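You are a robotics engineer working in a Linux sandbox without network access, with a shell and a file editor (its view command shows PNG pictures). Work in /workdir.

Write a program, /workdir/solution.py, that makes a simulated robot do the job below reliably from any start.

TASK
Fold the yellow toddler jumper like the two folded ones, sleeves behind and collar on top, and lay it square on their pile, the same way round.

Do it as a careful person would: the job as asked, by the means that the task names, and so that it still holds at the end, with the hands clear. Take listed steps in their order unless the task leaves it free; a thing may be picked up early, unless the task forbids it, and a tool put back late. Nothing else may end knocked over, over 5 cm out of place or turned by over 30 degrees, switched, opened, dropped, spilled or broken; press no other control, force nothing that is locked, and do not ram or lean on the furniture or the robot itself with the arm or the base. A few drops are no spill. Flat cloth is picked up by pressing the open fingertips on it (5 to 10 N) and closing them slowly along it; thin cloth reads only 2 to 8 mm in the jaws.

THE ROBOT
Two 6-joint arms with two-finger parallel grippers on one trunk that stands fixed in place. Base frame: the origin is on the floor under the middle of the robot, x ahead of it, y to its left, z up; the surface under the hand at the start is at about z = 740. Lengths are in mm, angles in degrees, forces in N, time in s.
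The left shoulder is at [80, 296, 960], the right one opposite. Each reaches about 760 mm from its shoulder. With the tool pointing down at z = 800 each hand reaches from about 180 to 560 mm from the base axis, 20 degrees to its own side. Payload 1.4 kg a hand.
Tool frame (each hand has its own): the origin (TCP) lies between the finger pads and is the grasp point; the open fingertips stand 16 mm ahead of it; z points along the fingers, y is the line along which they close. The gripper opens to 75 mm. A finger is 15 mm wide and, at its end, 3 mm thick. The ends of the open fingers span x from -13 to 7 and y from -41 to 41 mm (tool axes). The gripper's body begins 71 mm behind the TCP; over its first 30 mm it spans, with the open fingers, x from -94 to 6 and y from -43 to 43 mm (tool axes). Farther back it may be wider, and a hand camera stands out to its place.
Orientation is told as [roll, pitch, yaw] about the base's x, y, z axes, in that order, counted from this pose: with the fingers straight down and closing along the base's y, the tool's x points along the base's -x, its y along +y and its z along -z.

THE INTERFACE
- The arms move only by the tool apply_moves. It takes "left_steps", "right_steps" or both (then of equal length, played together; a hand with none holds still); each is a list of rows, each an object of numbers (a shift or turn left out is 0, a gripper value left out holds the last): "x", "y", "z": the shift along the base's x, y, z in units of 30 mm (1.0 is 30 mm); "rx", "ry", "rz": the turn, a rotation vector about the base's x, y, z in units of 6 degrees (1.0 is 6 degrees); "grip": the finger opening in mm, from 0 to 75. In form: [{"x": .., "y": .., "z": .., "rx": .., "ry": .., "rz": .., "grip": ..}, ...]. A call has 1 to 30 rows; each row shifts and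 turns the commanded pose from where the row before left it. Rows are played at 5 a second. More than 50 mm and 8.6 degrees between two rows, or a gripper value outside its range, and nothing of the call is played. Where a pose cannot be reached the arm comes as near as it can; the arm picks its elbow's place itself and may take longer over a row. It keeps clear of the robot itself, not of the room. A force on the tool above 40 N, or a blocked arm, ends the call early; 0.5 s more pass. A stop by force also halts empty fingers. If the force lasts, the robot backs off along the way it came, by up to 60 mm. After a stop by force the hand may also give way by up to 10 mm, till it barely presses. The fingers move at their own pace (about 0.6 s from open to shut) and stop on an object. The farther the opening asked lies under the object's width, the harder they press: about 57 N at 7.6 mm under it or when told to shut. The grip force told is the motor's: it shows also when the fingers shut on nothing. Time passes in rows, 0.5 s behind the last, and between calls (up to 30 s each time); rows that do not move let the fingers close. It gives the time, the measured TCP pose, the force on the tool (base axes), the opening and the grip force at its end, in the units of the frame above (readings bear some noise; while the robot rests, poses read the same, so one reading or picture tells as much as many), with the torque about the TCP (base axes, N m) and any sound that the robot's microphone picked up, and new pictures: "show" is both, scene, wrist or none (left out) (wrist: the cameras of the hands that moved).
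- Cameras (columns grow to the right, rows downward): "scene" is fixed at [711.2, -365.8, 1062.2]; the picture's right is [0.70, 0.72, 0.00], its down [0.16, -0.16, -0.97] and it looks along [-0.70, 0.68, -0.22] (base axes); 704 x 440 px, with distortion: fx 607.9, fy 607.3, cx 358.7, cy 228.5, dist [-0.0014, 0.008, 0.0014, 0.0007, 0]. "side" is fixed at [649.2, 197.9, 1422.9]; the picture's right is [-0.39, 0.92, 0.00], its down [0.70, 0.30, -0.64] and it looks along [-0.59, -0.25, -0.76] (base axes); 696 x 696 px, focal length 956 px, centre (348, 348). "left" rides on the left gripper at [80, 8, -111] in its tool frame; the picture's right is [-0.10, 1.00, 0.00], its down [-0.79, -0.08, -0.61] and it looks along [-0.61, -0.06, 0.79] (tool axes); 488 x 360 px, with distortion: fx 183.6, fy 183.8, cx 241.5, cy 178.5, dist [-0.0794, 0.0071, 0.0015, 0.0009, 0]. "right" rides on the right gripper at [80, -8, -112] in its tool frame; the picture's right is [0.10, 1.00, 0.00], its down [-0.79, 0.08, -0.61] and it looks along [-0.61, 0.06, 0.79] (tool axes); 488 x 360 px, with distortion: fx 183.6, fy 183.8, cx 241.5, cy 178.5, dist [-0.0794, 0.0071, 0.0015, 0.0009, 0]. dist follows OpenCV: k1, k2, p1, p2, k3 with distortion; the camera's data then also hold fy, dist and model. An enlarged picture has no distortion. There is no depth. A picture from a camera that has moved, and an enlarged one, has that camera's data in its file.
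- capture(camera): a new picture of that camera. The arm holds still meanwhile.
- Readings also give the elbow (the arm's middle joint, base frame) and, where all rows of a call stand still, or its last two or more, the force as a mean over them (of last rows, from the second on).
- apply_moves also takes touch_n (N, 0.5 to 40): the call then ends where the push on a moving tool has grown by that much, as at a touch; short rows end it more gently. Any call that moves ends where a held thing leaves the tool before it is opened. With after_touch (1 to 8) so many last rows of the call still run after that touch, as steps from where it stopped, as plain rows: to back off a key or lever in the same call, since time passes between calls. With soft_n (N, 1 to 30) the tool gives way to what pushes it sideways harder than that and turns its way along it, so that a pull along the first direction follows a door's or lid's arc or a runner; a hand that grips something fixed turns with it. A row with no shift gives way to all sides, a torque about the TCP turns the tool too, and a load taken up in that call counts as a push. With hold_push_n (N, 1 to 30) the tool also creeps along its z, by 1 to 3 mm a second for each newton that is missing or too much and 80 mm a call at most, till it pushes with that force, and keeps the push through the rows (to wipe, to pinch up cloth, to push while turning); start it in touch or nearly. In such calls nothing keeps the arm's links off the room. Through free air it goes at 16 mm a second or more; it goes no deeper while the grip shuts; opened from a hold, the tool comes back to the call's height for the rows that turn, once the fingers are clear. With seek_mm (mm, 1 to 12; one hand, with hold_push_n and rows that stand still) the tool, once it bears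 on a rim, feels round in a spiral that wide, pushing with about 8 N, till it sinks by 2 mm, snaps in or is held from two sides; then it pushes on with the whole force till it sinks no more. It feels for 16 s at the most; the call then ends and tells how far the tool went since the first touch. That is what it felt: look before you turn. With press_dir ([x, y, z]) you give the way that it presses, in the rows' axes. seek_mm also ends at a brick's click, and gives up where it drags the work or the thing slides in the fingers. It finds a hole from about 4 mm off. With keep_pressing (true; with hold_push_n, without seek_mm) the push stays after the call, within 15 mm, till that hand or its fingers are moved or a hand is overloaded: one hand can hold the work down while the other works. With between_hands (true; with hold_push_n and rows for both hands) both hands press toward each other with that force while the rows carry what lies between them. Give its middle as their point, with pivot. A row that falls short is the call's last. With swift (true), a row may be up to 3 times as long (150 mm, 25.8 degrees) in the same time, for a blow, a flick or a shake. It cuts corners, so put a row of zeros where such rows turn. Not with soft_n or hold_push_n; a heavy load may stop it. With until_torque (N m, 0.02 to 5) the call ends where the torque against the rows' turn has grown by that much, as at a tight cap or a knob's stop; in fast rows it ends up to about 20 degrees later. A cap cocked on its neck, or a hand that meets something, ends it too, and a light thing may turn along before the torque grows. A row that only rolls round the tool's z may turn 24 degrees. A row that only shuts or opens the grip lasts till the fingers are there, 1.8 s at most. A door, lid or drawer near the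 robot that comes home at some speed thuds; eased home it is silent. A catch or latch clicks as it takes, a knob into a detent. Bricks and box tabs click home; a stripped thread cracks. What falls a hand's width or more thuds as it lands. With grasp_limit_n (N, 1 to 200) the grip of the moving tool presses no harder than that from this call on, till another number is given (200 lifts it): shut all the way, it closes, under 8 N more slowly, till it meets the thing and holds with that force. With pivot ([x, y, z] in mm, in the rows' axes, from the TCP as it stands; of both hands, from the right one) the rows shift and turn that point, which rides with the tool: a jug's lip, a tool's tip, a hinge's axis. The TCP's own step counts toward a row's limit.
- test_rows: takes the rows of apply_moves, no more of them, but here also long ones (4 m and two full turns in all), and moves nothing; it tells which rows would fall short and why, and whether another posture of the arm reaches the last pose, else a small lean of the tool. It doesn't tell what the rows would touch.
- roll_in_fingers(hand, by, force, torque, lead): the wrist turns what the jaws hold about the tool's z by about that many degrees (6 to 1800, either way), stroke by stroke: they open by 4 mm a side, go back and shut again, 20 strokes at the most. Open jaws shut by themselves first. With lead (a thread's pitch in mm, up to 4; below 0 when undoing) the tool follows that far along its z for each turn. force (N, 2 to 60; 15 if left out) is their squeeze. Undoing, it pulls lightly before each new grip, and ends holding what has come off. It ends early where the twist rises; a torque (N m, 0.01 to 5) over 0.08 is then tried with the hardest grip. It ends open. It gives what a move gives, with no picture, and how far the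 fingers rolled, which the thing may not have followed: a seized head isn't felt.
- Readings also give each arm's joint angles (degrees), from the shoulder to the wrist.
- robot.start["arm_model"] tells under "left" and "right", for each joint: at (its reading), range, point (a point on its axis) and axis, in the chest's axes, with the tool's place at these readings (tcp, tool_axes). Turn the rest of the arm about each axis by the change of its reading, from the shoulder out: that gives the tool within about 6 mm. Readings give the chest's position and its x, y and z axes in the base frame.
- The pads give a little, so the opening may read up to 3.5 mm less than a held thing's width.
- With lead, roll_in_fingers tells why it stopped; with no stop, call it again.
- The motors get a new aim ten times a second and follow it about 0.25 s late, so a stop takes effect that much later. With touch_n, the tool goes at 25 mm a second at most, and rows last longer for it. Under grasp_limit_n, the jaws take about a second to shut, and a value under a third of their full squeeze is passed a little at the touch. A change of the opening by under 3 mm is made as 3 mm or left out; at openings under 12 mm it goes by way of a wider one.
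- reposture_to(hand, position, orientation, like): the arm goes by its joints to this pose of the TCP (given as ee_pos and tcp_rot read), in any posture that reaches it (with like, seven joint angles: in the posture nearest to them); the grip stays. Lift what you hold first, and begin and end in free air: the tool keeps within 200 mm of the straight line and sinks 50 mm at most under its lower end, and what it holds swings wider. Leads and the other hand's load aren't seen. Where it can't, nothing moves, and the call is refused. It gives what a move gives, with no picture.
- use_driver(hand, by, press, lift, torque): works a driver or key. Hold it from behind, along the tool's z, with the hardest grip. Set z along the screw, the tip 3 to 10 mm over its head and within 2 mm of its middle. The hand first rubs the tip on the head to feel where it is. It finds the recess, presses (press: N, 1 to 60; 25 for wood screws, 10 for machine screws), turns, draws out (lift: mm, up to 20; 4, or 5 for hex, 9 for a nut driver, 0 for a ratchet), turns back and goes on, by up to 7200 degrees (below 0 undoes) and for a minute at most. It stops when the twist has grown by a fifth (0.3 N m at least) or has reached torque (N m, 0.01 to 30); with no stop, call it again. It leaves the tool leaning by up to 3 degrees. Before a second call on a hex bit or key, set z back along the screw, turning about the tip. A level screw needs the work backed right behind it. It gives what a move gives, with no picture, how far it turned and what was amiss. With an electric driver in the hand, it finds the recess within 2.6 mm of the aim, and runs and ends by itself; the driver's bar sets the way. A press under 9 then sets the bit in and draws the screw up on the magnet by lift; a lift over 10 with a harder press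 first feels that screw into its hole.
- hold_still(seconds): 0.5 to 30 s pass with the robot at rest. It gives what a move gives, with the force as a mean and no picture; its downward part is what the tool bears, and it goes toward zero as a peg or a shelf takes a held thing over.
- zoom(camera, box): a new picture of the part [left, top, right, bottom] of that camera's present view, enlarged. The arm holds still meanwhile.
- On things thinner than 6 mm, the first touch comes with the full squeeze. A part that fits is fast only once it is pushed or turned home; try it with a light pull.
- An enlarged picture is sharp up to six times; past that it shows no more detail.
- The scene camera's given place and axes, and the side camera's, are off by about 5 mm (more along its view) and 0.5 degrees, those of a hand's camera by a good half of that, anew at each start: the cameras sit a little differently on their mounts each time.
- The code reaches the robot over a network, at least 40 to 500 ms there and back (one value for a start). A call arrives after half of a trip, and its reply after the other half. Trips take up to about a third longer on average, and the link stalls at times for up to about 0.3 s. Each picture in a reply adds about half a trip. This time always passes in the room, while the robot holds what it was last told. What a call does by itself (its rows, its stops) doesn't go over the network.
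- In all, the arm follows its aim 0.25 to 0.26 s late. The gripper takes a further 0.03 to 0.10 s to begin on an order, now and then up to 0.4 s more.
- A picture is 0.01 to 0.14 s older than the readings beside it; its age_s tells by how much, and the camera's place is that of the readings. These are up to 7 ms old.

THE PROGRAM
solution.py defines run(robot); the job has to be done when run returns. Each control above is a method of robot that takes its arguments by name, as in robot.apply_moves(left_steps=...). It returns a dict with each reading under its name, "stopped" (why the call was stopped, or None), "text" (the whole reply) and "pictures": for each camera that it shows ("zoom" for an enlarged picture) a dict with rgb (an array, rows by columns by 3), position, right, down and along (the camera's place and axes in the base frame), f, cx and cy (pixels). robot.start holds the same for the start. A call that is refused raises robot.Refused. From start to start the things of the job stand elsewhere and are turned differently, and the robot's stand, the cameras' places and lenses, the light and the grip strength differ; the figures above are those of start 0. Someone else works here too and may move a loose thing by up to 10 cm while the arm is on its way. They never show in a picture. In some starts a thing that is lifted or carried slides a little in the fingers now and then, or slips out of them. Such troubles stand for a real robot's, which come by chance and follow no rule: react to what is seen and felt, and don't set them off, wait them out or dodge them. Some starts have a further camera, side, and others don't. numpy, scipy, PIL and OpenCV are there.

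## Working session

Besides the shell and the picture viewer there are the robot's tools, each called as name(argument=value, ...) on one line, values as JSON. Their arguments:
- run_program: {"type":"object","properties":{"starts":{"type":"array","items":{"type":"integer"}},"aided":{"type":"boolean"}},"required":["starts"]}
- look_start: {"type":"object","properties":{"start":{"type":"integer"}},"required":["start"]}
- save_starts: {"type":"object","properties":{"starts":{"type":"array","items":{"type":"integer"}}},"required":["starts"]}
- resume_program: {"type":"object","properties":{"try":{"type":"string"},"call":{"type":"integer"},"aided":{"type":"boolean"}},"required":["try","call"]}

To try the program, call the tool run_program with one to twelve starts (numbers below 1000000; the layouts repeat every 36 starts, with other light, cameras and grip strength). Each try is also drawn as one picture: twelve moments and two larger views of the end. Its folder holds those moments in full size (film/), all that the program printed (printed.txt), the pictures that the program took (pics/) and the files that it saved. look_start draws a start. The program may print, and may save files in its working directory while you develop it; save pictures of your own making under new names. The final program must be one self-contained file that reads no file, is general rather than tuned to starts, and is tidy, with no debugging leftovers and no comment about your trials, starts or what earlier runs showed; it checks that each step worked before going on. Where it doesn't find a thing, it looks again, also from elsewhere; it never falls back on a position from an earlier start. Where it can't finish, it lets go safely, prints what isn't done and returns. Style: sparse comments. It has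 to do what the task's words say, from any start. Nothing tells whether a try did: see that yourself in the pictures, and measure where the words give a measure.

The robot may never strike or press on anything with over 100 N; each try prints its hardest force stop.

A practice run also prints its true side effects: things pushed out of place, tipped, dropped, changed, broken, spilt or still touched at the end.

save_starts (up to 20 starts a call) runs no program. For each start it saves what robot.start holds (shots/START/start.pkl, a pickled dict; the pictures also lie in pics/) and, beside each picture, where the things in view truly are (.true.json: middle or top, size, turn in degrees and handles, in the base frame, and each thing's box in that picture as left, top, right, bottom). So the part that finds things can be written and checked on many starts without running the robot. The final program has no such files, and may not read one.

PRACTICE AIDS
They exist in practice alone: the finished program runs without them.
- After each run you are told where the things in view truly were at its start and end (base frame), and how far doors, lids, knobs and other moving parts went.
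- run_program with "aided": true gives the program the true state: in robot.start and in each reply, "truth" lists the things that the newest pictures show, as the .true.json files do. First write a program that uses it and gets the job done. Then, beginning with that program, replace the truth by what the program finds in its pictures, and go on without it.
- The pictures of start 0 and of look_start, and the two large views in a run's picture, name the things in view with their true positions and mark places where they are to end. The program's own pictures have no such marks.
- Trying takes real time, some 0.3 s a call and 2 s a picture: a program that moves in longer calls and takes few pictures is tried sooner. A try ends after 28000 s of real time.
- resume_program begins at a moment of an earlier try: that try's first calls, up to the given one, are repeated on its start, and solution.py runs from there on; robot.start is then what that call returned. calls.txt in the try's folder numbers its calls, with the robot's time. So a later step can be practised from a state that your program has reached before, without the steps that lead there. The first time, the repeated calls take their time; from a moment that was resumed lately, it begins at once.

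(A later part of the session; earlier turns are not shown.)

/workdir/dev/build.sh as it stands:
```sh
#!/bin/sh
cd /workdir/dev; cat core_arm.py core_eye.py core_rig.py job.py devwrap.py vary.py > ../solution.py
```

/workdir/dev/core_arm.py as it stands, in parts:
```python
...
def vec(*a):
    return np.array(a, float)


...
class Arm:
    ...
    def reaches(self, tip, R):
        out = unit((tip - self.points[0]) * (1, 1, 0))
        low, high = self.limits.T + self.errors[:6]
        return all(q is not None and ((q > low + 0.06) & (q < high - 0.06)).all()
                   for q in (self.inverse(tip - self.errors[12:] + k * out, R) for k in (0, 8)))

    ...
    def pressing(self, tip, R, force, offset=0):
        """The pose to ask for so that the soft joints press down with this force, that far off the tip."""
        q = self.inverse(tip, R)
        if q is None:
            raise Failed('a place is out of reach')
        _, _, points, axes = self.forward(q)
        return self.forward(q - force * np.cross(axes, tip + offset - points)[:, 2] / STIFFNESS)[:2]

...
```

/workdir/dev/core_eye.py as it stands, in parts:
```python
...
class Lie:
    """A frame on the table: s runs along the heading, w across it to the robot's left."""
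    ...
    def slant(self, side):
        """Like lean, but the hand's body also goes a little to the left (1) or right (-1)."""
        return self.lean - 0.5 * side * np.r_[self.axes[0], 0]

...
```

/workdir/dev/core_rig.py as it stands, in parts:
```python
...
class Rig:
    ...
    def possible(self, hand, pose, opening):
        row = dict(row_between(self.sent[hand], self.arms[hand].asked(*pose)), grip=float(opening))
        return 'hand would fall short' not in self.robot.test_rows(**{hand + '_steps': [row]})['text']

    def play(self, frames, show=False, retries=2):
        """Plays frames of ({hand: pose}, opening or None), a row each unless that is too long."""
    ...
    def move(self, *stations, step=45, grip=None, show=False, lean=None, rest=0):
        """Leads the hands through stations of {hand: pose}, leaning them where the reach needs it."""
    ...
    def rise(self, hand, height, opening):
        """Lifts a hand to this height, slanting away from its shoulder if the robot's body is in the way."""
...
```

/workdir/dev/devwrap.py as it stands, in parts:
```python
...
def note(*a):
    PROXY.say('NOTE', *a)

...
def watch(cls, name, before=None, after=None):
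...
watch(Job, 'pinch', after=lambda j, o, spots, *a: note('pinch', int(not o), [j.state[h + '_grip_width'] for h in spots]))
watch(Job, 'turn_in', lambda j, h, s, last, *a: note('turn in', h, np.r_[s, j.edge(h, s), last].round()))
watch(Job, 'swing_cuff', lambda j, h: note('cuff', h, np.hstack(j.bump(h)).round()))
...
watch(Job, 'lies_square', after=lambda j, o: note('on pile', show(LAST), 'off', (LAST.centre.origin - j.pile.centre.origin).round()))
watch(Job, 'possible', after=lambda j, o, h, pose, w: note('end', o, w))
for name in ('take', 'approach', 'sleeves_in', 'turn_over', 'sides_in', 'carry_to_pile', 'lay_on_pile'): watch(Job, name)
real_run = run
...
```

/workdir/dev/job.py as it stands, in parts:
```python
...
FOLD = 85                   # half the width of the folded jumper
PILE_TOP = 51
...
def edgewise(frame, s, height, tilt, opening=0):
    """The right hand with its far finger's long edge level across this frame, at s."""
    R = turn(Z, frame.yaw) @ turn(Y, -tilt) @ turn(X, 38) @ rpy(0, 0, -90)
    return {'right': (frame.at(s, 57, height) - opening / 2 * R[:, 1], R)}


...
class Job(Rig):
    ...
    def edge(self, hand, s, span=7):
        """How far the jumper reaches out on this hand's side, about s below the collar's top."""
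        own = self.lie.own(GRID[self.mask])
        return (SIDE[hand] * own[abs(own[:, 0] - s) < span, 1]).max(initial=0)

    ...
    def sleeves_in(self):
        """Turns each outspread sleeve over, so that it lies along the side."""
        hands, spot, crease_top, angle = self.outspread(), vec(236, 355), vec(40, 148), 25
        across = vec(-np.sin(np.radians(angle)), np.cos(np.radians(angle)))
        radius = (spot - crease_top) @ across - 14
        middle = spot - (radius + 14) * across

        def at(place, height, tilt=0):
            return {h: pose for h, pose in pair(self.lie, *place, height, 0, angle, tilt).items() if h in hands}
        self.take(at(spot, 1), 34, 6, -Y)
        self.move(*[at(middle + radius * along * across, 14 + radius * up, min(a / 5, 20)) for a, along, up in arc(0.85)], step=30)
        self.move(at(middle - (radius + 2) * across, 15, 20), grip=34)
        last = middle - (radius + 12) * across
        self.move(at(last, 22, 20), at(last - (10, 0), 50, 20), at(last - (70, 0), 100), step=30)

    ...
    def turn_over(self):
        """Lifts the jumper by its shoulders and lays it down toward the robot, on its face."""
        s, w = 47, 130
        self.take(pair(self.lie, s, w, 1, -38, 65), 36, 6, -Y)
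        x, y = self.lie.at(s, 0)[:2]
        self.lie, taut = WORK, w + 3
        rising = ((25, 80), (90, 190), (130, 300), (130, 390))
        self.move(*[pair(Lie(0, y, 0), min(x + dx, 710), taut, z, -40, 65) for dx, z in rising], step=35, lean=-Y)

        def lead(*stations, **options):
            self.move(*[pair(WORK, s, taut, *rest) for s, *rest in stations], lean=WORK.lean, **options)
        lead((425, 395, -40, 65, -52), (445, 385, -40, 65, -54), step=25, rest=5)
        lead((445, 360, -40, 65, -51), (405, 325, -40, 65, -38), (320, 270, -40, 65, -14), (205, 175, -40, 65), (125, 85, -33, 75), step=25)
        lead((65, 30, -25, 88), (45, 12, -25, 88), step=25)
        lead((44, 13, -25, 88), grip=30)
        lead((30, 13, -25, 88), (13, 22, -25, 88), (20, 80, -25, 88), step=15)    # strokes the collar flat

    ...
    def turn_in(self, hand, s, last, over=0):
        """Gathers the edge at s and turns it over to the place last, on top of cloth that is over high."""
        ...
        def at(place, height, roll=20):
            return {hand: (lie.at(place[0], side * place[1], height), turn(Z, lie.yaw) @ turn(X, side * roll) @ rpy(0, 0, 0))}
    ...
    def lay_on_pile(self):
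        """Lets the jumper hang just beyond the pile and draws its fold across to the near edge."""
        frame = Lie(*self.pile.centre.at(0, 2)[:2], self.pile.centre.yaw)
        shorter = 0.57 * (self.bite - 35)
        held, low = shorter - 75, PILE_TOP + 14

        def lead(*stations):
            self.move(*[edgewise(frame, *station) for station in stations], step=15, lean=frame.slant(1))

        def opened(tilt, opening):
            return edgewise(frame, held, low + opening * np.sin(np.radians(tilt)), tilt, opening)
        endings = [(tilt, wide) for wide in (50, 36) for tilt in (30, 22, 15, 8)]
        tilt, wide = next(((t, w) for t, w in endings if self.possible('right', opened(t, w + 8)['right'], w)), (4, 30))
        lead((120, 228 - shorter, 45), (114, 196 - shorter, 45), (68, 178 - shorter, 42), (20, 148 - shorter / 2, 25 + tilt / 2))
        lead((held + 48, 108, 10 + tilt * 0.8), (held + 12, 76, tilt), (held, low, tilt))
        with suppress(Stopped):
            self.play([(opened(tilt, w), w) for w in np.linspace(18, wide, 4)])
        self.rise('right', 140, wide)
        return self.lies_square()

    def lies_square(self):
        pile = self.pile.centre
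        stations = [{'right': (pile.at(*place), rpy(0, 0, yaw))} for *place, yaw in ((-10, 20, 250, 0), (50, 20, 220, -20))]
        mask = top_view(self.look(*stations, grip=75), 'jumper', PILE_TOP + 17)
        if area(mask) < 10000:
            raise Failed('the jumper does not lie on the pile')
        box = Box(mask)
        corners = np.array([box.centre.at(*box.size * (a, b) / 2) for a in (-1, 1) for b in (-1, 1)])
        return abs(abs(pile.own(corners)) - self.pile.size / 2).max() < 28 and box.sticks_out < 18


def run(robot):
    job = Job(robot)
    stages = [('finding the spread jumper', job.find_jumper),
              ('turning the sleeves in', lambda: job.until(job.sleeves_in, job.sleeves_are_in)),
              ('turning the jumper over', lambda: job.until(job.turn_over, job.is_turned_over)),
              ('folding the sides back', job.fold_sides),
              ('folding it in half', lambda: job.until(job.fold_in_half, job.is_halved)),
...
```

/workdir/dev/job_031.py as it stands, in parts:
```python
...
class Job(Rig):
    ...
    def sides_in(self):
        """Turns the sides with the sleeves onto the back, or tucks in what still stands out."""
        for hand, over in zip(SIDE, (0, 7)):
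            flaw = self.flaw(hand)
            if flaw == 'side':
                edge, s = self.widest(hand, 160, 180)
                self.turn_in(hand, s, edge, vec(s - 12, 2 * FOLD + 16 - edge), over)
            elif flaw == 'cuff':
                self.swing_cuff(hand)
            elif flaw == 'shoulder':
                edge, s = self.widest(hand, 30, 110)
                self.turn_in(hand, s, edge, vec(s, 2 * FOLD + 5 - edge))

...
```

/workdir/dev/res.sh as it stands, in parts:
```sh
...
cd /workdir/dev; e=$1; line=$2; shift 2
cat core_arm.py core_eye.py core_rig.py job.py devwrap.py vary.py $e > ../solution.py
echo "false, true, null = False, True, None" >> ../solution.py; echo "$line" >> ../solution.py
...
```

```bash
cd /workdir/dev; cat core_eye.py core_rig.py
```

```text
TABLE = 740.0
CELL = 2.0
GRID = np.stack(np.meshgrid(np.arange(90, 820, CELL), np.arange(-820, 600, CELL), indexing='ij'), -1)
GRIPPER = np.array([(245, 141), (230, 141), (179, 224), (177, 245), (122, 259), (122, 312), (162, 337), (162, 360),
                    (323, 360), (338, 300), (338, 237), (303, 237), (295, 214)])    # in the right hand's picture
# Half the outline of the spread jumper: distance from the collar's top, distance from the middle line.
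OUTLINE = np.array([(7, 0), (3, 26), (-5, 49), (8, 64), (21, 98), (40, 146), (50, 168), (65, 194), (87, 225),
                    (103, 245), (148, 288), (196, 334), (254, 385), (290, 354), (257, 297), (200, 211), (162, 152),
                    (248, 152), (309, 141), (333, 136), (373, 132), (373, 0)], float)
RIM = np.vstack([np.linspace(a, b, int(np.linalg.norm(b - a)), endpoint=False) for a, b in zip(OUTLINE, OUTLINE[1:])])
RIM_OUT = np.gradient(RIM, axis=0)[:, ::-1] * (-1, 1)
RIM_OUT /= np.linalg.norm(RIM_OUT, axis=1)[:, None]
RIM_TREE = cKDTree(RIM)
ERROR_SIZES = np.r_[np.radians([1, 2.5, 3, 4, 3, 3]), [3] * 3, np.radians([0.35] * 3), 8, 8, 1]
CAMERA_SAG = np.r_[np.zeros(8), -2, 0, np.radians(-0.5), np.zeros(4)]


class Lie:
    """A frame on the table: s runs along the heading, w across it to the robot's left."""

    def __init__(self, x, y, heading):
        self.numbers, self.origin = vec(x, y, heading), vec(x, y)
        c, s = np.cos(np.radians(heading)), np.sin(np.radians(heading))
        self.axes = np.array([(c, s), np.sign(c) * vec(-s, c)])
        self.heading, self.yaw = heading, (heading + 90) % 180 - 90
        self.lean = -np.r_[self.axes[1], 0]    # turning about this takes a hand's body toward the robot

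    def at(self, s, w, height=0.0):
        return np.r_[self.origin + vec(s, w) @ self.axes, TABLE + height]

    def slant(self, side):
        """Like lean, but the hand's body also goes a little to the left (1) or right (-1)."""
        return self.lean - 0.5 * side * np.r_[self.axes[0], 0]

    def own(self, points):
        return (points[..., :2] - self.origin) @ self.axes.T

    def beyond(self, points):
        """How far points lie outside the outline of a jumper spread out in this frame."""
        own = self.own(points)
        own[..., 1] = abs(own[..., 1])
        distance, i = RIM_TREE.query(own)
        across = ((own - RIM[i]) * RIM_OUT[i]).sum(-1)
        return np.where(distance < 3, across, distance * np.sign(across))


BASE = Lie(0, 0, 0)


class View:
    """A hand camera's picture, sorted into the yellow jumper, the pink pile and the rest."""

    def __init__(self, state, hand, arm, white):
        picture = state['pictures'][hand]
        self.arm, self.place = arm, np.array(picture['position'], float)
        u, _, v = np.linalg.svd(np.c_[picture['right'], picture['down'], picture['along']])
        self.axes = u @ v
        self.lens = np.array([[picture['f'], 0, picture['cx']], [0, picture['fy'], picture['cy']], [0, 0, 1]])
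        self.dist = np.array(picture['dist'], float)
        _, self.tool, points, axes = arm.forward(np.radians(state[hand + '_joint angles'])[arm.JOINTS])
        self.shifts, self.turns = np.cross(axes, self.place - points).T, axes.T

        rgb = cv2.GaussianBlur(picture['rgb'].astype(np.float32), (0, 0), 0.9)
        corners = GRIPPER if hand == 'right' else GRIPPER * (-1, 1) + (478, 0)
        free = cv2.fillPoly(np.ones(rgb.shape[:2], np.uint8), [corners.astype(np.int32)], 0) > 0
        if hand not in white:
            colours = rgb[free]
            blue = colours[:, 2] / (colours.sum(1) + 30)
            white[hand] = np.median(colours[blue >= np.median(blue)], axis=0)
        r, g, b = np.moveaxis(rgb / white[hand], -1, 0)
        warm = 0.6 * r + 0.4 * g
        yellow = (warm - b) / (warm + b + 0.08) > 0.19
        pink = ((r - g) / (r + g + 0.08) > 0.06) & ~ndimage.binary_dilation(yellow, iterations=2)
        self.tints = {'jumper': warm - b, 'pile': r - g}
        self.masks = {'jumper': self.solid(yellow & free), 'pile': self.solid(pink & free)}
        self.known = free & (self.masks['jumper'] | self.masks['pile'] | (warm > 0.42))
        self.clear = ndimage.binary_erosion(free & (self.known | ndimage.binary_dilation(yellow | pink, iterations=3)), iterations=5)

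    @staticmethod
    def solid(mask):
        """The mask without specks and without the holes that a print leaves."""
        for value, size in ((True, 150), (False, 2500)):
            labels, _ = ndimage.label(mask == value)
            mask = mask ^ ((labels > 0) & (np.bincount(labels.ravel())[labels] < size))
        return mask

    def camera(self, errors):
        place = self.place + self.shifts @ errors[:6] + self.tool @ errors[6:9] + errors[12:]
        return place, expm(self.turns @ errors[:6] + self.tool @ errors[9:12]) @ self.axes

    def edge_rays(self, kind):
        """Rays, in the camera's axes, through the places where the thing's tint has faded by half."""
        mask = self.masks[kind]
        pixels = np.argwhere(mask & ~ndimage.binary_erosion(mask) & self.clear)[::4]
        if not len(pixels):
            return np.zeros((0, 3))
        slope = np.dstack(np.gradient(ndimage.gaussian_filter(mask.astype(float), 2)))[tuple(pixels.T)]
        out = -slope / (np.linalg.norm(slope, axis=1, keepdims=True) + 1e-9)
        across = pixels[:, None] + np.linspace(-3, 5, 17)[:, None] * out[:, None]
        tint = ndimage.map_coordinates(self.tints[kind], across.T, order=1, mode='nearest')
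        inner, outer = tint[:2].mean(0), tint[-2:].mean(0)
        share = np.clip((tint - outer) / np.maximum(inner - outer, 1e-3), 0, 1).mean(0)
        pixels = pixels + (8.5 * share - 3.25)[:, None] * out
        flat = cv2.undistortPointsIter(pixels[:, None, ::-1].copy(), self.lens, self.dist, None, None, (3, 30, 1e-6))[:, 0]
        rays = np.c_[flat, np.ones(len(flat))]
        return rays[(rays @ self.axes[2]) / np.linalg.norm(rays, axis=1) < -0.45]

    def on_plane(self, rays, height, errors):
        place, axes = self.camera(errors)
        rays = rays @ axes.T
        return (place + rays * (TABLE + height - place[2]) / rays[:, 2:])[:, :2]

    def sample(self, image, z):
        """The image as seen on the grid at this height, and how steeply each cell is seen."""
        place, axes = self.camera(self.arm.errors)
        rays = np.dstack([GRID - place[:2], np.full(GRID.shape[:2], z - place[2])])
        local = rays @ axes
        flat = local[..., :2] / np.maximum(local[..., 2:], 1)
        r2 = (flat ** 2).sum(-1, keepdims=True)
        pixels = flat * (1 + self.dist[0] * r2 + self.dist[1] * r2 ** 2) * np.diag(self.lens)[:2] + self.lens[:2, 2]
        seen = cv2.remap(image.astype(np.float32), pixels.astype(np.float32), None, cv2.INTER_LINEAR)
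        return seen, (r2[..., 0] < 4) * -rays[..., 2] / np.linalg.norm(rays, axis=-1)


def top_view(views, kind, height):
    """The cells of the grid that the thing covers, each judged mostly by the views from right above it."""
    votes = np.zeros(GRID.shape[:2] + (2,))
    for view in views:
        seen, steep = view.sample(np.dstack([view.masks[kind], view.known]), TABLE + height)
        votes += seen * (steep > 0.3)[..., None] * steep[..., None] ** 10
    labels, count = ndimage.label(ndimage.binary_opening(votes[..., 0] > 0.5 * votes[..., 1] + 1e-9))
    if not count:
        return labels > 0
    return ndimage.binary_fill_holes(labels == 1 + np.bincount(labels.ravel())[1:].argmax())


def area(mask):
    return mask.sum() * CELL ** 2


def rim_of(mask):
    return GRID[mask & ~ndimage.binary_erosion(mask)]


def softened(misses, scale):
    return np.sign(misses) * np.sqrt(np.log1p((misses / scale) ** 2))


def fit_lie(points, lie, scales=(25, 8, 3)):
    for scale in scales:
        lie = Lie(*least_squares(lambda p: softened(Lie(*p).beyond(points), scale), lie.numbers,
                                 x_scale=(1, 1, 0.3), max_nfev=25).x)
    return lie


def calibrate(views, lie, arms):
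    """Finds the arms' and cameras' errors from views of the spread jumper, whose outline is known."""
    rays = [view.edge_rays('jumper') for view in views]
    errors_of = lambda p: dict(zip(arms, p[3:].reshape(len(arms), -1) * ERROR_SIZES + CAMERA_SAG))

    def misses(p):
        errors = errors_of(p)
        return Lie(*p[:3]).beyond(np.vstack([v.on_plane(r, 4, errors[v.arm]) for v, r in zip(views, rays)]))

    def cost(p, scale):
        tips = [arm.forward(arm.q0 + errors[:6])[0] - arm.tip0 for arm, errors in errors_of(p).items()]
        return np.r_[0.5 * softened(misses(p), scale), p[3:], np.ravel(tips) / 4]

    p = np.r_[lie.numbers, np.zeros(len(ERROR_SIZES) * len(arms))]
    for scale in (25, 10, 4, 2):
        p = least_squares(cost, p, args=(scale,), max_nfev=10).x
    for arm, errors in errors_of(p).items():
        arm.errors = errors
    # A shift of both arms alike does not show in the pictures, so the readings settle it.
    common = np.mean([arm.asked(vec(300, 0, TABLE), rpy(0, 0, 0))[0][0] - 300 for arm in arms])
    for arm in arms:
        arm.errors[12] += common
    return Lie(*p[:3] + (common, 0, 0)), np.median(abs(misses(p)))


def edge_points(views, kind, height):
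    return np.vstack([np.zeros((0, 2))] + [v.on_plane(v.edge_rays(kind), height, v.arm.errors) for v in views])


def fit_body(mask, heading):
    """The jumper's frame from its shoulders and its hem, and how badly they fit."""
    rough, rim = Lie(0, 0, heading), rim_of(mask)
    top, hem = np.percentile(rough.own(GRID[mask])[:, 0], (0.1, 99.5))
    s, w = rough.own(rim).T

    def misses(p):
        own = Lie(*p[:3]).own(rim[(s < top + 32) | (s > hem - 25)])
        own[:, 0] -= (p[3] - 373) * (own[:, 0] > 200)
        return BASE.beyond(own)
    p = np.r_[rough.at(top + 2, w[s < top + 20].mean())[:2], heading, hem - top]
    for scale in (8, 3):
        p = least_squares(lambda p: softened(misses(p), scale), p, x_scale=(1, 1, 0.3, 1), max_nfev=25).x
    return Lie(*p[:3]), max(np.median(abs(misses(p))), abs(p[3] - 365) / 8)


class Box:
    """The rectangle that fits a patch of the grid best."""

    def __init__(self, mask):
        points, rim = GRID[mask], rim_of(mask)
        corners = cv2.boxPoints(cv2.minAreaRect(points.astype(np.float32)))
        dx, dy = corners[1] - corners[0]
        yaw = (np.degrees(np.arctan2(dy, dx)) + 45) % 90 - 45
        first = np.r_[points.mean(0), yaw, 3.46 * Lie(0, 0, yaw).own(points).std(0)]
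        p = least_squares(lambda p: softened(self.place(p).beyond(rim), 3), first).x
        self.place(p + (0, 0, 0, CELL, CELL))
        self.sticks_out = self.beyond(rim).max()

    def place(self, numbers):
        self.centre, self.size = Lie(*numbers[:3]), numbers[3:]
        return self

    def beyond(self, points):
        return np.max(abs(self.centre.own(points)) - self.size / 2, axis=1)


def pile_in(views):
    """The pile's rectangle, if these views show the whole of it."""
    mask = top_view(views, 'pile', 40)
    box = Box(mask) if area(mask) > 15000 else None
    return box if box and abs(box.size - 172).max() < 18 else None


class Stopped(Failed):
    pass


class Dropped(Stopped):
    pass


def between(a, b, k):
    return a[0] + k * (b[0] - a[0]), expm(k * logm(b[1] @ a[1].T)) @ a[1]


def apart(a, b, step, degrees):
    return max(np.linalg.norm(b[0] - a[0]) / step, np.degrees(np.linalg.norm(logm(b[1] @ a[1].T))) / degrees)


def tcp(pose):
    return pose[0] - pose[1] @ TIP, pose[1]


def row_between(a, b, count=1):
    (p, R), (p1, R1) = tcp(a), tcp(b)
    step = np.r_[(p1 - p) / 30, np.degrees(logm(R1 @ R.T)) / 6] / count
    return dict(zip(('x', 'y', 'z', 'rx', 'ry', 'rz'), map(float, step)))


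class Rig:
    """Turns fingertip paths into rows and keeps track of what has been commanded."""

    def __init__(self, robot):
        self.robot, self.state, self.white = robot, robot.start, {}
        chest = np.array(robot.start['chest position'], float)
        self.arms = {h: Arm(robot.start['arm_model'][h], chest) for h in SIDE}
        self.aim, self.sent, self.trust = {}, {}, {}
        self.resync(SIDE, 100)

    def reading(self, hand):
        R = rpy(*self.state[hand + '_tcp_rot'])
        return np.array(self.state[hand + '_ee_pos'], float) + R @ TIP, R

    def pose(self, hand):
        read = self.reading(hand)
        return between(self.arms[hand].asked(*read), read, 2)

    def resync(self, hands, trust=1):
        """Takes the readings for the commanded poses; trust is how many later readings they are worth."""
        for h in hands:
            self.aim[h], self.sent[h], self.trust[h] = self.pose(h), self.reading(h), trust

    def holds(self, hand):
        return 0.8 < self.state[hand + '_grip_width'] < 25

    def possible(self, hand, pose, opening):
        row = dict(row_between(self.sent[hand], self.arms[hand].asked(*pose)), grip=float(opening))
        return 'hand would fall short' not in self.robot.test_rows(**{hand + '_steps': [row]})['text']

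    def play(self, frames, show=False, retries=2):
        """Plays frames of ({hand: pose}, opening or None), a row each unless that is too long."""
        rows, owners = {h: [] for h in frames[0][0]}, []
        for n, (poses, grip) in enumerate(frames):
            asked = {h: self.arms[h].asked(*poses[h]) for h in rows}
            count = max(self.arms[h].rows_between(self.sent[h], asked[h]) for h in rows)
            owners += [n] * count
            for h in rows:
                row = row_between(self.sent[h], asked[h], count)
                rows[h] += [row if grip is None else dict(row, grip=float(grip))] * count
                self.aim[h], self.sent[h] = poses[h], asked[h]
        for i in range(0, len(owners), 30):
            options = {h + '_steps': r[i:i + 30] for h, r in rows.items()}
            if show and i + 30 >= len(owners):
                options['show'] = 'wrist'
            try:
                self.state = self.robot.apply_moves(**options)
                why = self.state['stopped'] or 'out of reach' * ('out of reach' in self.state['text'])
            except self.robot.Refused as refusal:
                self.state, why = self.robot.hold_still(seconds=0.5), f'blocked: {refusal}'
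            if why:
                self.resync(rows)
                if 'blocked' not in why or not retries:
                    raise (Dropped if 'left the tool' in why else Stopped)(why)
                nearest = min(owners[i:i + 30], key=lambda n: max(apart(self.aim[h], frames[n][0][h], 6, 1) for h in rows))
                return self.play(frames[nearest:], show, retries - 1)

    def move(self, *stations, step=45, grip=None, show=False, lean=None, rest=0):
        """Leads the hands through stations of {hand: pose}, leaning them where the reach needs it."""
        frames, last = [], self.aim
        for poses in stations:
            count = int(max(apart(last[h], poses[h], step, 7.5) for h in poses)) + 1
            for i in range(1, count + 1):
                frame = {h: between(last[h], poses[h], i / count) for h in poses}
                frames.append(({h: (p, self.arms[h].leaned(p, R, lean)) for h, (p, R) in frame.items()}, grip))
            last = poses
        self.play(frames + frames[-1:] * rest, show)

    def look(self, *stations, grip=0, lean=None):
        views = []
        for poses in stations:
            with suppress(Stopped):
                self.move(poses, grip=grip, show=True, lean=lean, rest=2)
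                for h in poses:
                    views.append(View(self.state, h, self.arms[h], self.white))
                    self.trust[h] += 1
                    self.sent[h] = between(self.sent[h], self.reading(h), 1 / self.trust[h])
        return views

    def pinch(self, spots, opening, force, lean):
        """Presses the open fingertips on the cloth at {hand: pose}, closes them slowly and lifts a little."""
        def frame(lift, share, sway=0):
            poses = {}
            for h, (p, R) in spots.items():
                lowest = min((R @ vec(x, 0, 0))[2] for x in (-6, 8))
                poses[h] = self.arms[h].pressing(p + (lift - lowest) * Z + sway * R[:, 1], R, share * force)
            return poses
        self.move(raised(spots, 30), grip=opening, lean=lean)
        self.play([(frame(*a), opening) for a in ((15, 0), (8, 0), (3, 0), (0, 0.25), (0, 0.6), (0, 1))])
        with suppress(Dropped):
            self.play([(frame(0, 1, (-1) ** i), w) for i, w in enumerate([*np.linspace(opening, 13, 6)[1:], 0, 0, 0, 0])])
        with suppress(Dropped):
            self.play([(frame(*a), 0) for a in ((0, 0.5), (0, 0), (8, 0), (18, 0))])
        return all(self.holds(h) for h in spots)

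    def let_go(self, hands, opening, away):
        """Opens the fingers and draws back; the y of away counts toward each hand's own side."""
        self.play([({h: self.aim[h] for h in hands}, opening)] * 2)
        self.move({h: (self.aim[h][0] + away * (1, SIDE[h], 1), self.aim[h][1]) for h in hands}, step=30)

    def rise(self, hand, height, opening):
        """Lifts a hand to this height, slanting away from its shoulder if the robot's body is in the way."""
        for outward in (0, 20, 45):
            p, R = self.aim[hand]
            top, out = p + max(TABLE + height - p[2], 0) * Z, unit((p - self.arms[hand].points[0]) * (1, 1, 0))
            if outward > 20 or self.possible(hand, (top + (outward - 8) * out, R), opening):
                with suppress(Failed):
                    return self.move({hand: (top + outward * out, R)}, step=15, grip=opening)

    def set_down(self):
        """Lowers what the hands hold, opens them and lifts them clear."""
        low = TABLE + 90
        holding = [h for h in SIDE if self.holds(h) and self.aim[h][0][2] > low]
        with suppress(Failed):
            if holding:
                self.move({h: (np.r_[self.aim[h][0][:2], low], self.aim[h][1]) for h in holding}, step=25)
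        with suppress(Failed):
            self.play([(dict(self.aim), 36)] * 2)
        for h in SIDE:
            self.rise(h, 140, 36)


def raised(poses, height):
    return {h: (p + height * Z, R) for h, (p, R) in poses.items()}


def pair(frame, s, w, height, pitch=0, yaw=0, tilt=0):
    """Mirrored poses of both hands; yaw takes their cameras outward, tilt takes their bodies away from the robot."""
    return {h: (frame.at(s, g * w, height), turn(Z, frame.yaw) @ turn(Y, tilt) @ rpy(0, pitch, -g * yaw))
            for h, g in SIDE.items()}
```

```bash
cd /workdir/dev; cp job.py job_032.py; cp job_031.py job.py
python3 - <<'E'
s=open('job.py').read()
s=s.replace("vec(236, 355), vec(40, 148), 25","vec(236, 355), vec(44, 156), 23.5")
s=s.replace("s, w = 47, 130","s, w = 49, 134")
s=s.replace("self.turn_in(hand, s, edge, vec(s - 12, 2 * FOLD + 16 - edge), over)","self.turn_in(hand, s, edge, vec(s - 14, 2 * FOLD + 14 - edge), over)")
s=s.replace("""        self.rise('right', 140, wide)
        return self.lies_square()
""","""        self.rise('right', 140, wide)
        self.pat_flat()
        return self.lies_square()

    def pat_flat(self):
        pile, arm, opening = self.pile.centre, self.arms['right'], 56
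        way = ((48, 0), (36, 0), (26, 0.1), (18, 0.4), (14, 0.7), (12, 1), (12, 1), (14, 0.5), (22, 0.1), (40, 0), (65, 0))
        for spot in ((32, -25), (32, 25), (-30, 25), (-30, -25)):
            frames = [Lie(*pile.at(*spot)[:2], pile.yaw - twist) for twist in (0, 20, 40)]
            for frame in frames:
                tip, R = edgewise(frame, opening / 2, PILE_TOP, 0, opening)['right']
                if all(arm.reaches(tip + z * Z, R) for z in (5, 65)) and self.possible('right', (tip + 65 * Z - 8 * X, R), opening):
                    try:
                        self.move({'right': (tip + 65 * Z, R)}, grip=opening, lean=frame.slant(1))
                        self.play([({'right': arm.pressing(tip + z * Z, R, 8 * share, 57 * frame.lean)}, opening) for z, share in way])
                    except Failed:
                        self.rise('right', 140, opening)
                    break
        self.rise('right', 160, opening)
""")
open('job.py','w').write(s)
d=open('devwrap.py').read()
d=d.replace("watch(Job, 'turn_in', lambda j, h, s, last, *a: note('turn in', h, np.r_[s, j.edge(h, s), last].round()))","watch(Job, 'turn_in', lambda j, h, s, edge, last, *a: note('turn in', h, np.r_[s, edge, last].round()))")
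d=d.replace("watch(Job, 'possible', after=lambda j, o, h, pose, w: note('end', o, w))","watch(Job, 'possible', after=lambda j, o, h, pose, w: o or note('impossible', w))")
d=d.replace("'carry_to_pile', 'lay_on_pile'): watch","'carry_to_pile', 'lay_on_pile', 'pat_flat'): watch")
open('devwrap.py','w').write(d)
E
cp vary.py vary_032.py
cat > vary.py <<'E'


def vary(start):
    pass
E
cat t49.py; cat fake.py | head -120
```

```text
import pickle,numpy as np
exec(open('core_arm.py').read()+open('core_eye.py').read()+open('core_rig.py').read()+open('job.py').read())
st=pickle.load(open('../shots/0/start.pkl','rb')); arm=Arm(st['arm_model']['right'],np.array(st['chest position']))
print(np.degrees(arm.limits).round())
for px in (302,352,402):
  for py in (-454,-504,-554,-604):
    out=[]
    for s,w in ((32,-25),(32,25),(-30,25),(-30,-25)):
        o=[]
        for twist in (0,-20,-40,-55):
            f=Lie(px+s,py+w,twist)
            o.append(next((t for t in range(0,50,4) if all(arm.reaches(*edgewise(f,25,PILE_TOP+z,t,50)['right']) for z in (0,60))),99))
        out.append(o)
    print(px,py,out)
import sys, pickle, os, json, glob, numpy as np, cv2
os.chdir('/tmp')
src=open(os.environ.get('SRC','/workdir/solution.py')).read()
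PILES={2:(352,-454),4:(352,-554),7:(352,-454),12:(402,-454),30:(302,-554),33:(352,-554)}
class Fake:
    fake=True
    class Refused(Exception): pass
    def __init__(s,i,g):
        s.g=g; st=s.start=pickle.load(open(f'/workdir/shots/{i}/start.pkl','rb')); s.path=['']
        s.pile=PILES.get(i)
        for f in glob.glob(f'/workdir/shots/{i}/pics/*.true.json'):
            for t in json.load(open(f))['things']:
                if 'neck' in t: neck=t['neck']
                elif t['name'].startswith('folded') and t['centre'][2]>770: s.pile=t['centre'][:2]
        s.lie=g['Lie'](neck[0]+5,neck[1],180); s.half=g['OUTLINE']; s.z=742
        s.arms={h:g['Arm'](st['arm_model'][h],np.array(st['chest position'])) for h in g['SIDE']}
        s.p={h:np.array(st[h+'_ee_pos'],float) for h in s.arms}; s.R={h:g['rpy'](*st[h+'_tcp_rot']) for h in s.arms}; s.w={h:75 for h in s.arms}
        s.mount={}
        for h in s.arms:
            pic=st['pictures'][h]; s.mount[h]=(s.R[h].T@(pic['position']-s.p[h]),s.R[h].T@np.c_[pic['right'],pic['down'],pic['along']])
        s.t=0; s.n=0
    def render(s,h):
        pic=dict(s.start['pictures'][h]); c=s.p[h]+s.R[h]@s.mount[h][0]; A=s.R[h]@s.mount[h][1]
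        pic.update(position=c,right=A[:,0],down=A[:,1],along=A[:,2])
        K=np.array([[pic['f'],0,pic['cx']],[0,pic['fy'],pic['cy']],[0,0,1]])
        if not hasattr(s,'rays'+h):
            uv=np.stack(np.meshgrid(np.arange(488.),np.arange(360.)),-1).reshape(-1,1,2)
            u=cv2.undistortPointsIter(uv,K,pic['dist'],None,None,(3,30,1e-6))[:,0]; setattr(s,'rays'+h,np.c_[u,np.ones(len(u))].reshape(360,488,3))
        d=getattr(s,'rays'+h)@A.T; img=np.full((360,488,3),130,np.uint8)
        def paint(poly,z,col):
            m=np.zeros((2000,1000),np.uint8); cv2.fillPoly(m,[np.round(poly+(0,1000)).astype(np.int32)],1)
            P=c+d*((z-c[2])/np.minimum(d[...,2:],-1e-3))
            img[cv2.remap(m,P[...,0].astype(np.float32),(P[...,1]+1000).astype(np.float32),cv2.INTER_NEAREST)>0]=col
        paint(np.array(s.pile)+np.array([(-85,-85),(85,-85),(85,85),(-85,85)]),782,(115,86,88))
        own=np.vstack([s.half,s.half[::-1]*(1,-1)]); paint(s.lie.origin+own@s.lie.axes,s.z,(91,73,35))
        pic['rgb']=img; return pic
    def apply_moves(s,show=None,**k):
        g=s.g; out=dict(s.start,stopped=None,text='',pictures={}); s.n+=1
        mv=os.environ.get('MOVE','').split(',')
        if mv[0] and mv[0] in s.path and not hasattr(s,'moved'):
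            s.moved=1; d=np.array([float(mv[2]),float(mv[3])])
            if mv[1]=='pile': s.pile=tuple(np.array(s.pile)+d)
            else: s.lie=g['Lie'](*(s.lie.origin+d),s.lie.heading+float(mv[4]))
        n=max(len(k.get(h+'_steps') or []) for h in s.arms); track={}
        for h in s.arms:
            rows=k.get(h+'_steps') or []
            assert len(rows)<=30
            track[h]=[] if rows else [s.shape(h)]*n
            for r in rows:
                dp=np.array([r.get(a,0) for a in 'xyz'])*30; dr=np.array([r.get(a,0) for a in ('rx','ry','rz')])*6
                assert np.linalg.norm(dp)<=50 and np.linalg.norm(dr)<=8.6
                s.p[h]=s.p[h]+dp; s.R[h]=g['expm'](np.radians(dr))@s.R[h]
                q=s.arms[h].inverse(s.p[h]+s.R[h]@g['TIP'],s.R[h])
                if q is None or (q<s.arms[h].limits[:,0]).any() or (q>s.arms[h].limits[:,1]).any(): print('  unreachable',s.path,h,s.p[h].round())
                cam=s.p[h]+s.R[h]@s.mount[h][0]
                if cam[2]<775+min(0,(s.p[h]+s.R[h]@g['TIP'])[2]-742) or (cam[2]<865 and cam[0]<200 and abs(cam[1])<400): print('  camera low',s.path,h,cam.round())
                track[h].append(s.shape(h))
                if 'grip' in r:
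                    if s.w[h]==0 and r['grip']>0 and s.p[h][2]<850: s.released(h)
                    s.w[h]=r['grip']
            q=s.arms[h].inverse(s.p[h]+s.R[h]@g['TIP'],s.R[h])
            out[h+'_ee_pos']=s.p[h]+(0,0,max(0,740-min((s.p[h]+s.R[h]@(g['TIP']+(0,e*s.w[h]/2,0)))[2] for e in (-1,1)))); out[h+'_tcp_rot']=g['Rotation'].from_matrix(s.R[h]@np.diag([-1.,1,-1])).as_euler('xyz',degrees=True).round(3).tolist()
            if q is not None: out[h+'_joint angles']=np.insert(np.degrees(q),2,0)
            out[h+'_grip_width']=max(s.w[h],4)
            if show and rows: out['pictures'][h]=s.render(h)
        gap=min(np.min(np.linalg.norm(a[:,None,:3]-b[None,:,:3],axis=2)-a[:,None,3]-b[None,:,3]) for a,b in zip(track['left'],track['right']))
        if gap<75: print('  hands close %.0f'%gap,s.path,s.p['left'].round(),s.p['right'].round())
        s.t+=0.2*max(len(k.get(h+'_steps') or []) for h in s.arms)+0.8; out['clock']=round(s.t,1)
        s.last=out; return out
    def shape(s,h):
        g=s.g; p,R=s.p[h],s.R[h]
        own=[(0,0,0,12),(-15,0,-35,25)]+[(x,y,-86,17) for x in (-78,-45,-10) for y in (-28,0,28)]+[(0,0,-125,35),(0,0,-165,38),(80,0,-111,24),(40,0,-125,12)]
        out=[np.r_[p+R@np.array(o[:3]),o[3]] for o in own]
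        q=s.arms[h].inverse(p+R@g['TIP'],R)
        if q is not None:
            pts=s.arms[h].forward(q)[2]; w=p+R@g['TIP']+R@s.arms[h].wrist
            for a,b in ((pts[1],pts[2]),(pts[2],pts[3]),(pts[3],w)): out+=[np.r_[a+(b-a)*t,38] for t in np.linspace(0,1,7)]
        return np.array(out)
    def released(s,h):
        g=s.g; O=g['OUTLINE']; p=s.p[h]+s.R[h]@g['TIP']; rect=lambda a:np.array([(0,0),(0,92),(a,92),(a,0)],float)
        if 'turn_over' in s.path and h=='right':
            s.lie=g['WORK']; s.half=np.vstack([O[:6],[(80,170),(178,210),(330,150),(330,134)],O[20:]])
        if 'sleeves_in' in s.path and h=='right': s.half=np.vstack([O[:5],[(35,135),(190,198),(200,160),(248,152)],O[19:]])
        if 'turn_in' in s.path and h=='right': s.half=np.vstack([O[:4],[(25,92),(360,92),(360,0)]]); s.z=750
        if 'fold_in_half' in s.path and h=='right': s.lie=g['Lie'](*s.lie.at(200,0)[:2],s.lie.heading); s.half=rect(190); s.z=758
        if ('lay_on_pile' in s.path or 'carry' in s.path): s.lie=g['Lie'](s.pile[0]-90,s.pile[1],0); s.z=808
    def capture(s,**k): return dict(s.last,pictures={})
    def hold_still(s,**k): return dict(s.last,pictures={})
    def test_rows(s,**k): return dict(text='')
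for i in map(int,sys.argv[1:]):
    g={}; exec(src,g); f=Fake(i,g); print('start',i); g['run'](f); print('  time',round(f.t),'calls',f.n)
    if os.environ.get('V'): os.system('grep NOTE log.txt')
```

```bash
cd /workdir/dev; ./build.sh; V=1 timeout 550 python3 fake.py 0 15 2>&1 | tail -60
```

```text
NOTE jumper [546.5  99.7 180. ] [array([ 0. ,  0.2, -0.4,  0.4,  0. ,  0. ]), array([ 0. ,  0.2, -0.4,  0.4, -0. , -0. ])]
NOTE pinch 0 [4, 4]
NOTE widths [[138, 162, 188, 176, 150, 140, 136], [137, 161, 185, 177, 147, 139, 133]]
NOTE pinch 0 [4, 4]
NOTE widths [[147, 179, 203, 199, 176, 156, 132], [148, 179, 202, 200, 176, 157, 133]]
NOTE turn in left [180. 208. 166. -24.]
NOTE pinch 0 [4]
NOTE turn in right [180. 207. 166. -23.]
NOTE pinch 0 [4]
NOTE widths [[91, 90, 89, 89, 89, 89, 89], [92, 91, 91, 90, 91, 90, 91]]
NOTE strip middle [443.   3.] yaw 12.1 size 357 x 181 out 8
NOTE pinch 0 [4, 4]
NOTE pile middle [ 303. -453.] yaw 0.1 size 172 x 172 out 1
NOTE packet middle [553.  26.] yaw 12.1 size 189 x 182 out 2
NOTE clamp 4
NOTE on pile middle [ 308. -453.] yaw 0.0 size 190 x 184 out 1 off [5. 0.]
NOTE jumper [650.3 -99.7 180. ] [array([ 0. ,  0.1, -0.3,  0.4,  0. , -0. ]), array([ 0. ,  0.1, -0.2,  0.2,  0. , -0. ])]
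NOTE pinch 0 [4, 4]
NOTE widths [[137, 161, 187, 175, 149, 139, 133], [138, 162, 186, 178, 148, 140, 134]]
NOTE pinch 0 [4, 4]
NOTE widths [[149, 178, 204, 202, 177, 156, 131], [148, 179, 202, 200, 178, 158, 132]]
NOTE turn in left [180. 208. 166. -24.]
NOTE pinch 0 [4]
NOTE turn in right [180. 207. 166. -23.]
NOTE pinch 0 [4]
NOTE widths [[91, 90, 89, 90, 90, 89, 90], [92, 90, 91, 90, 90, 90, 90]]
NOTE strip middle [443.   3.] yaw 12.1 size 358 x 181 out 8
NOTE pinch 0 [4, 4]
NOTE pile middle [ 403. -603.] yaw -0.0 size 172 x 173 out 1
NOTE packet middle [553.  27.] yaw 12.0 size 189 x 182 out 1
NOTE clamp 4
NOTE on pile middle [ 408. -603.] yaw 0.1 size 190 x 185 out 1 off [5. 0.]
start 0
The jumper lies folded on the pile.
  time 221 calls 90
start 15
The jumper lies folded on the pile.
  time 224 calls 88
```

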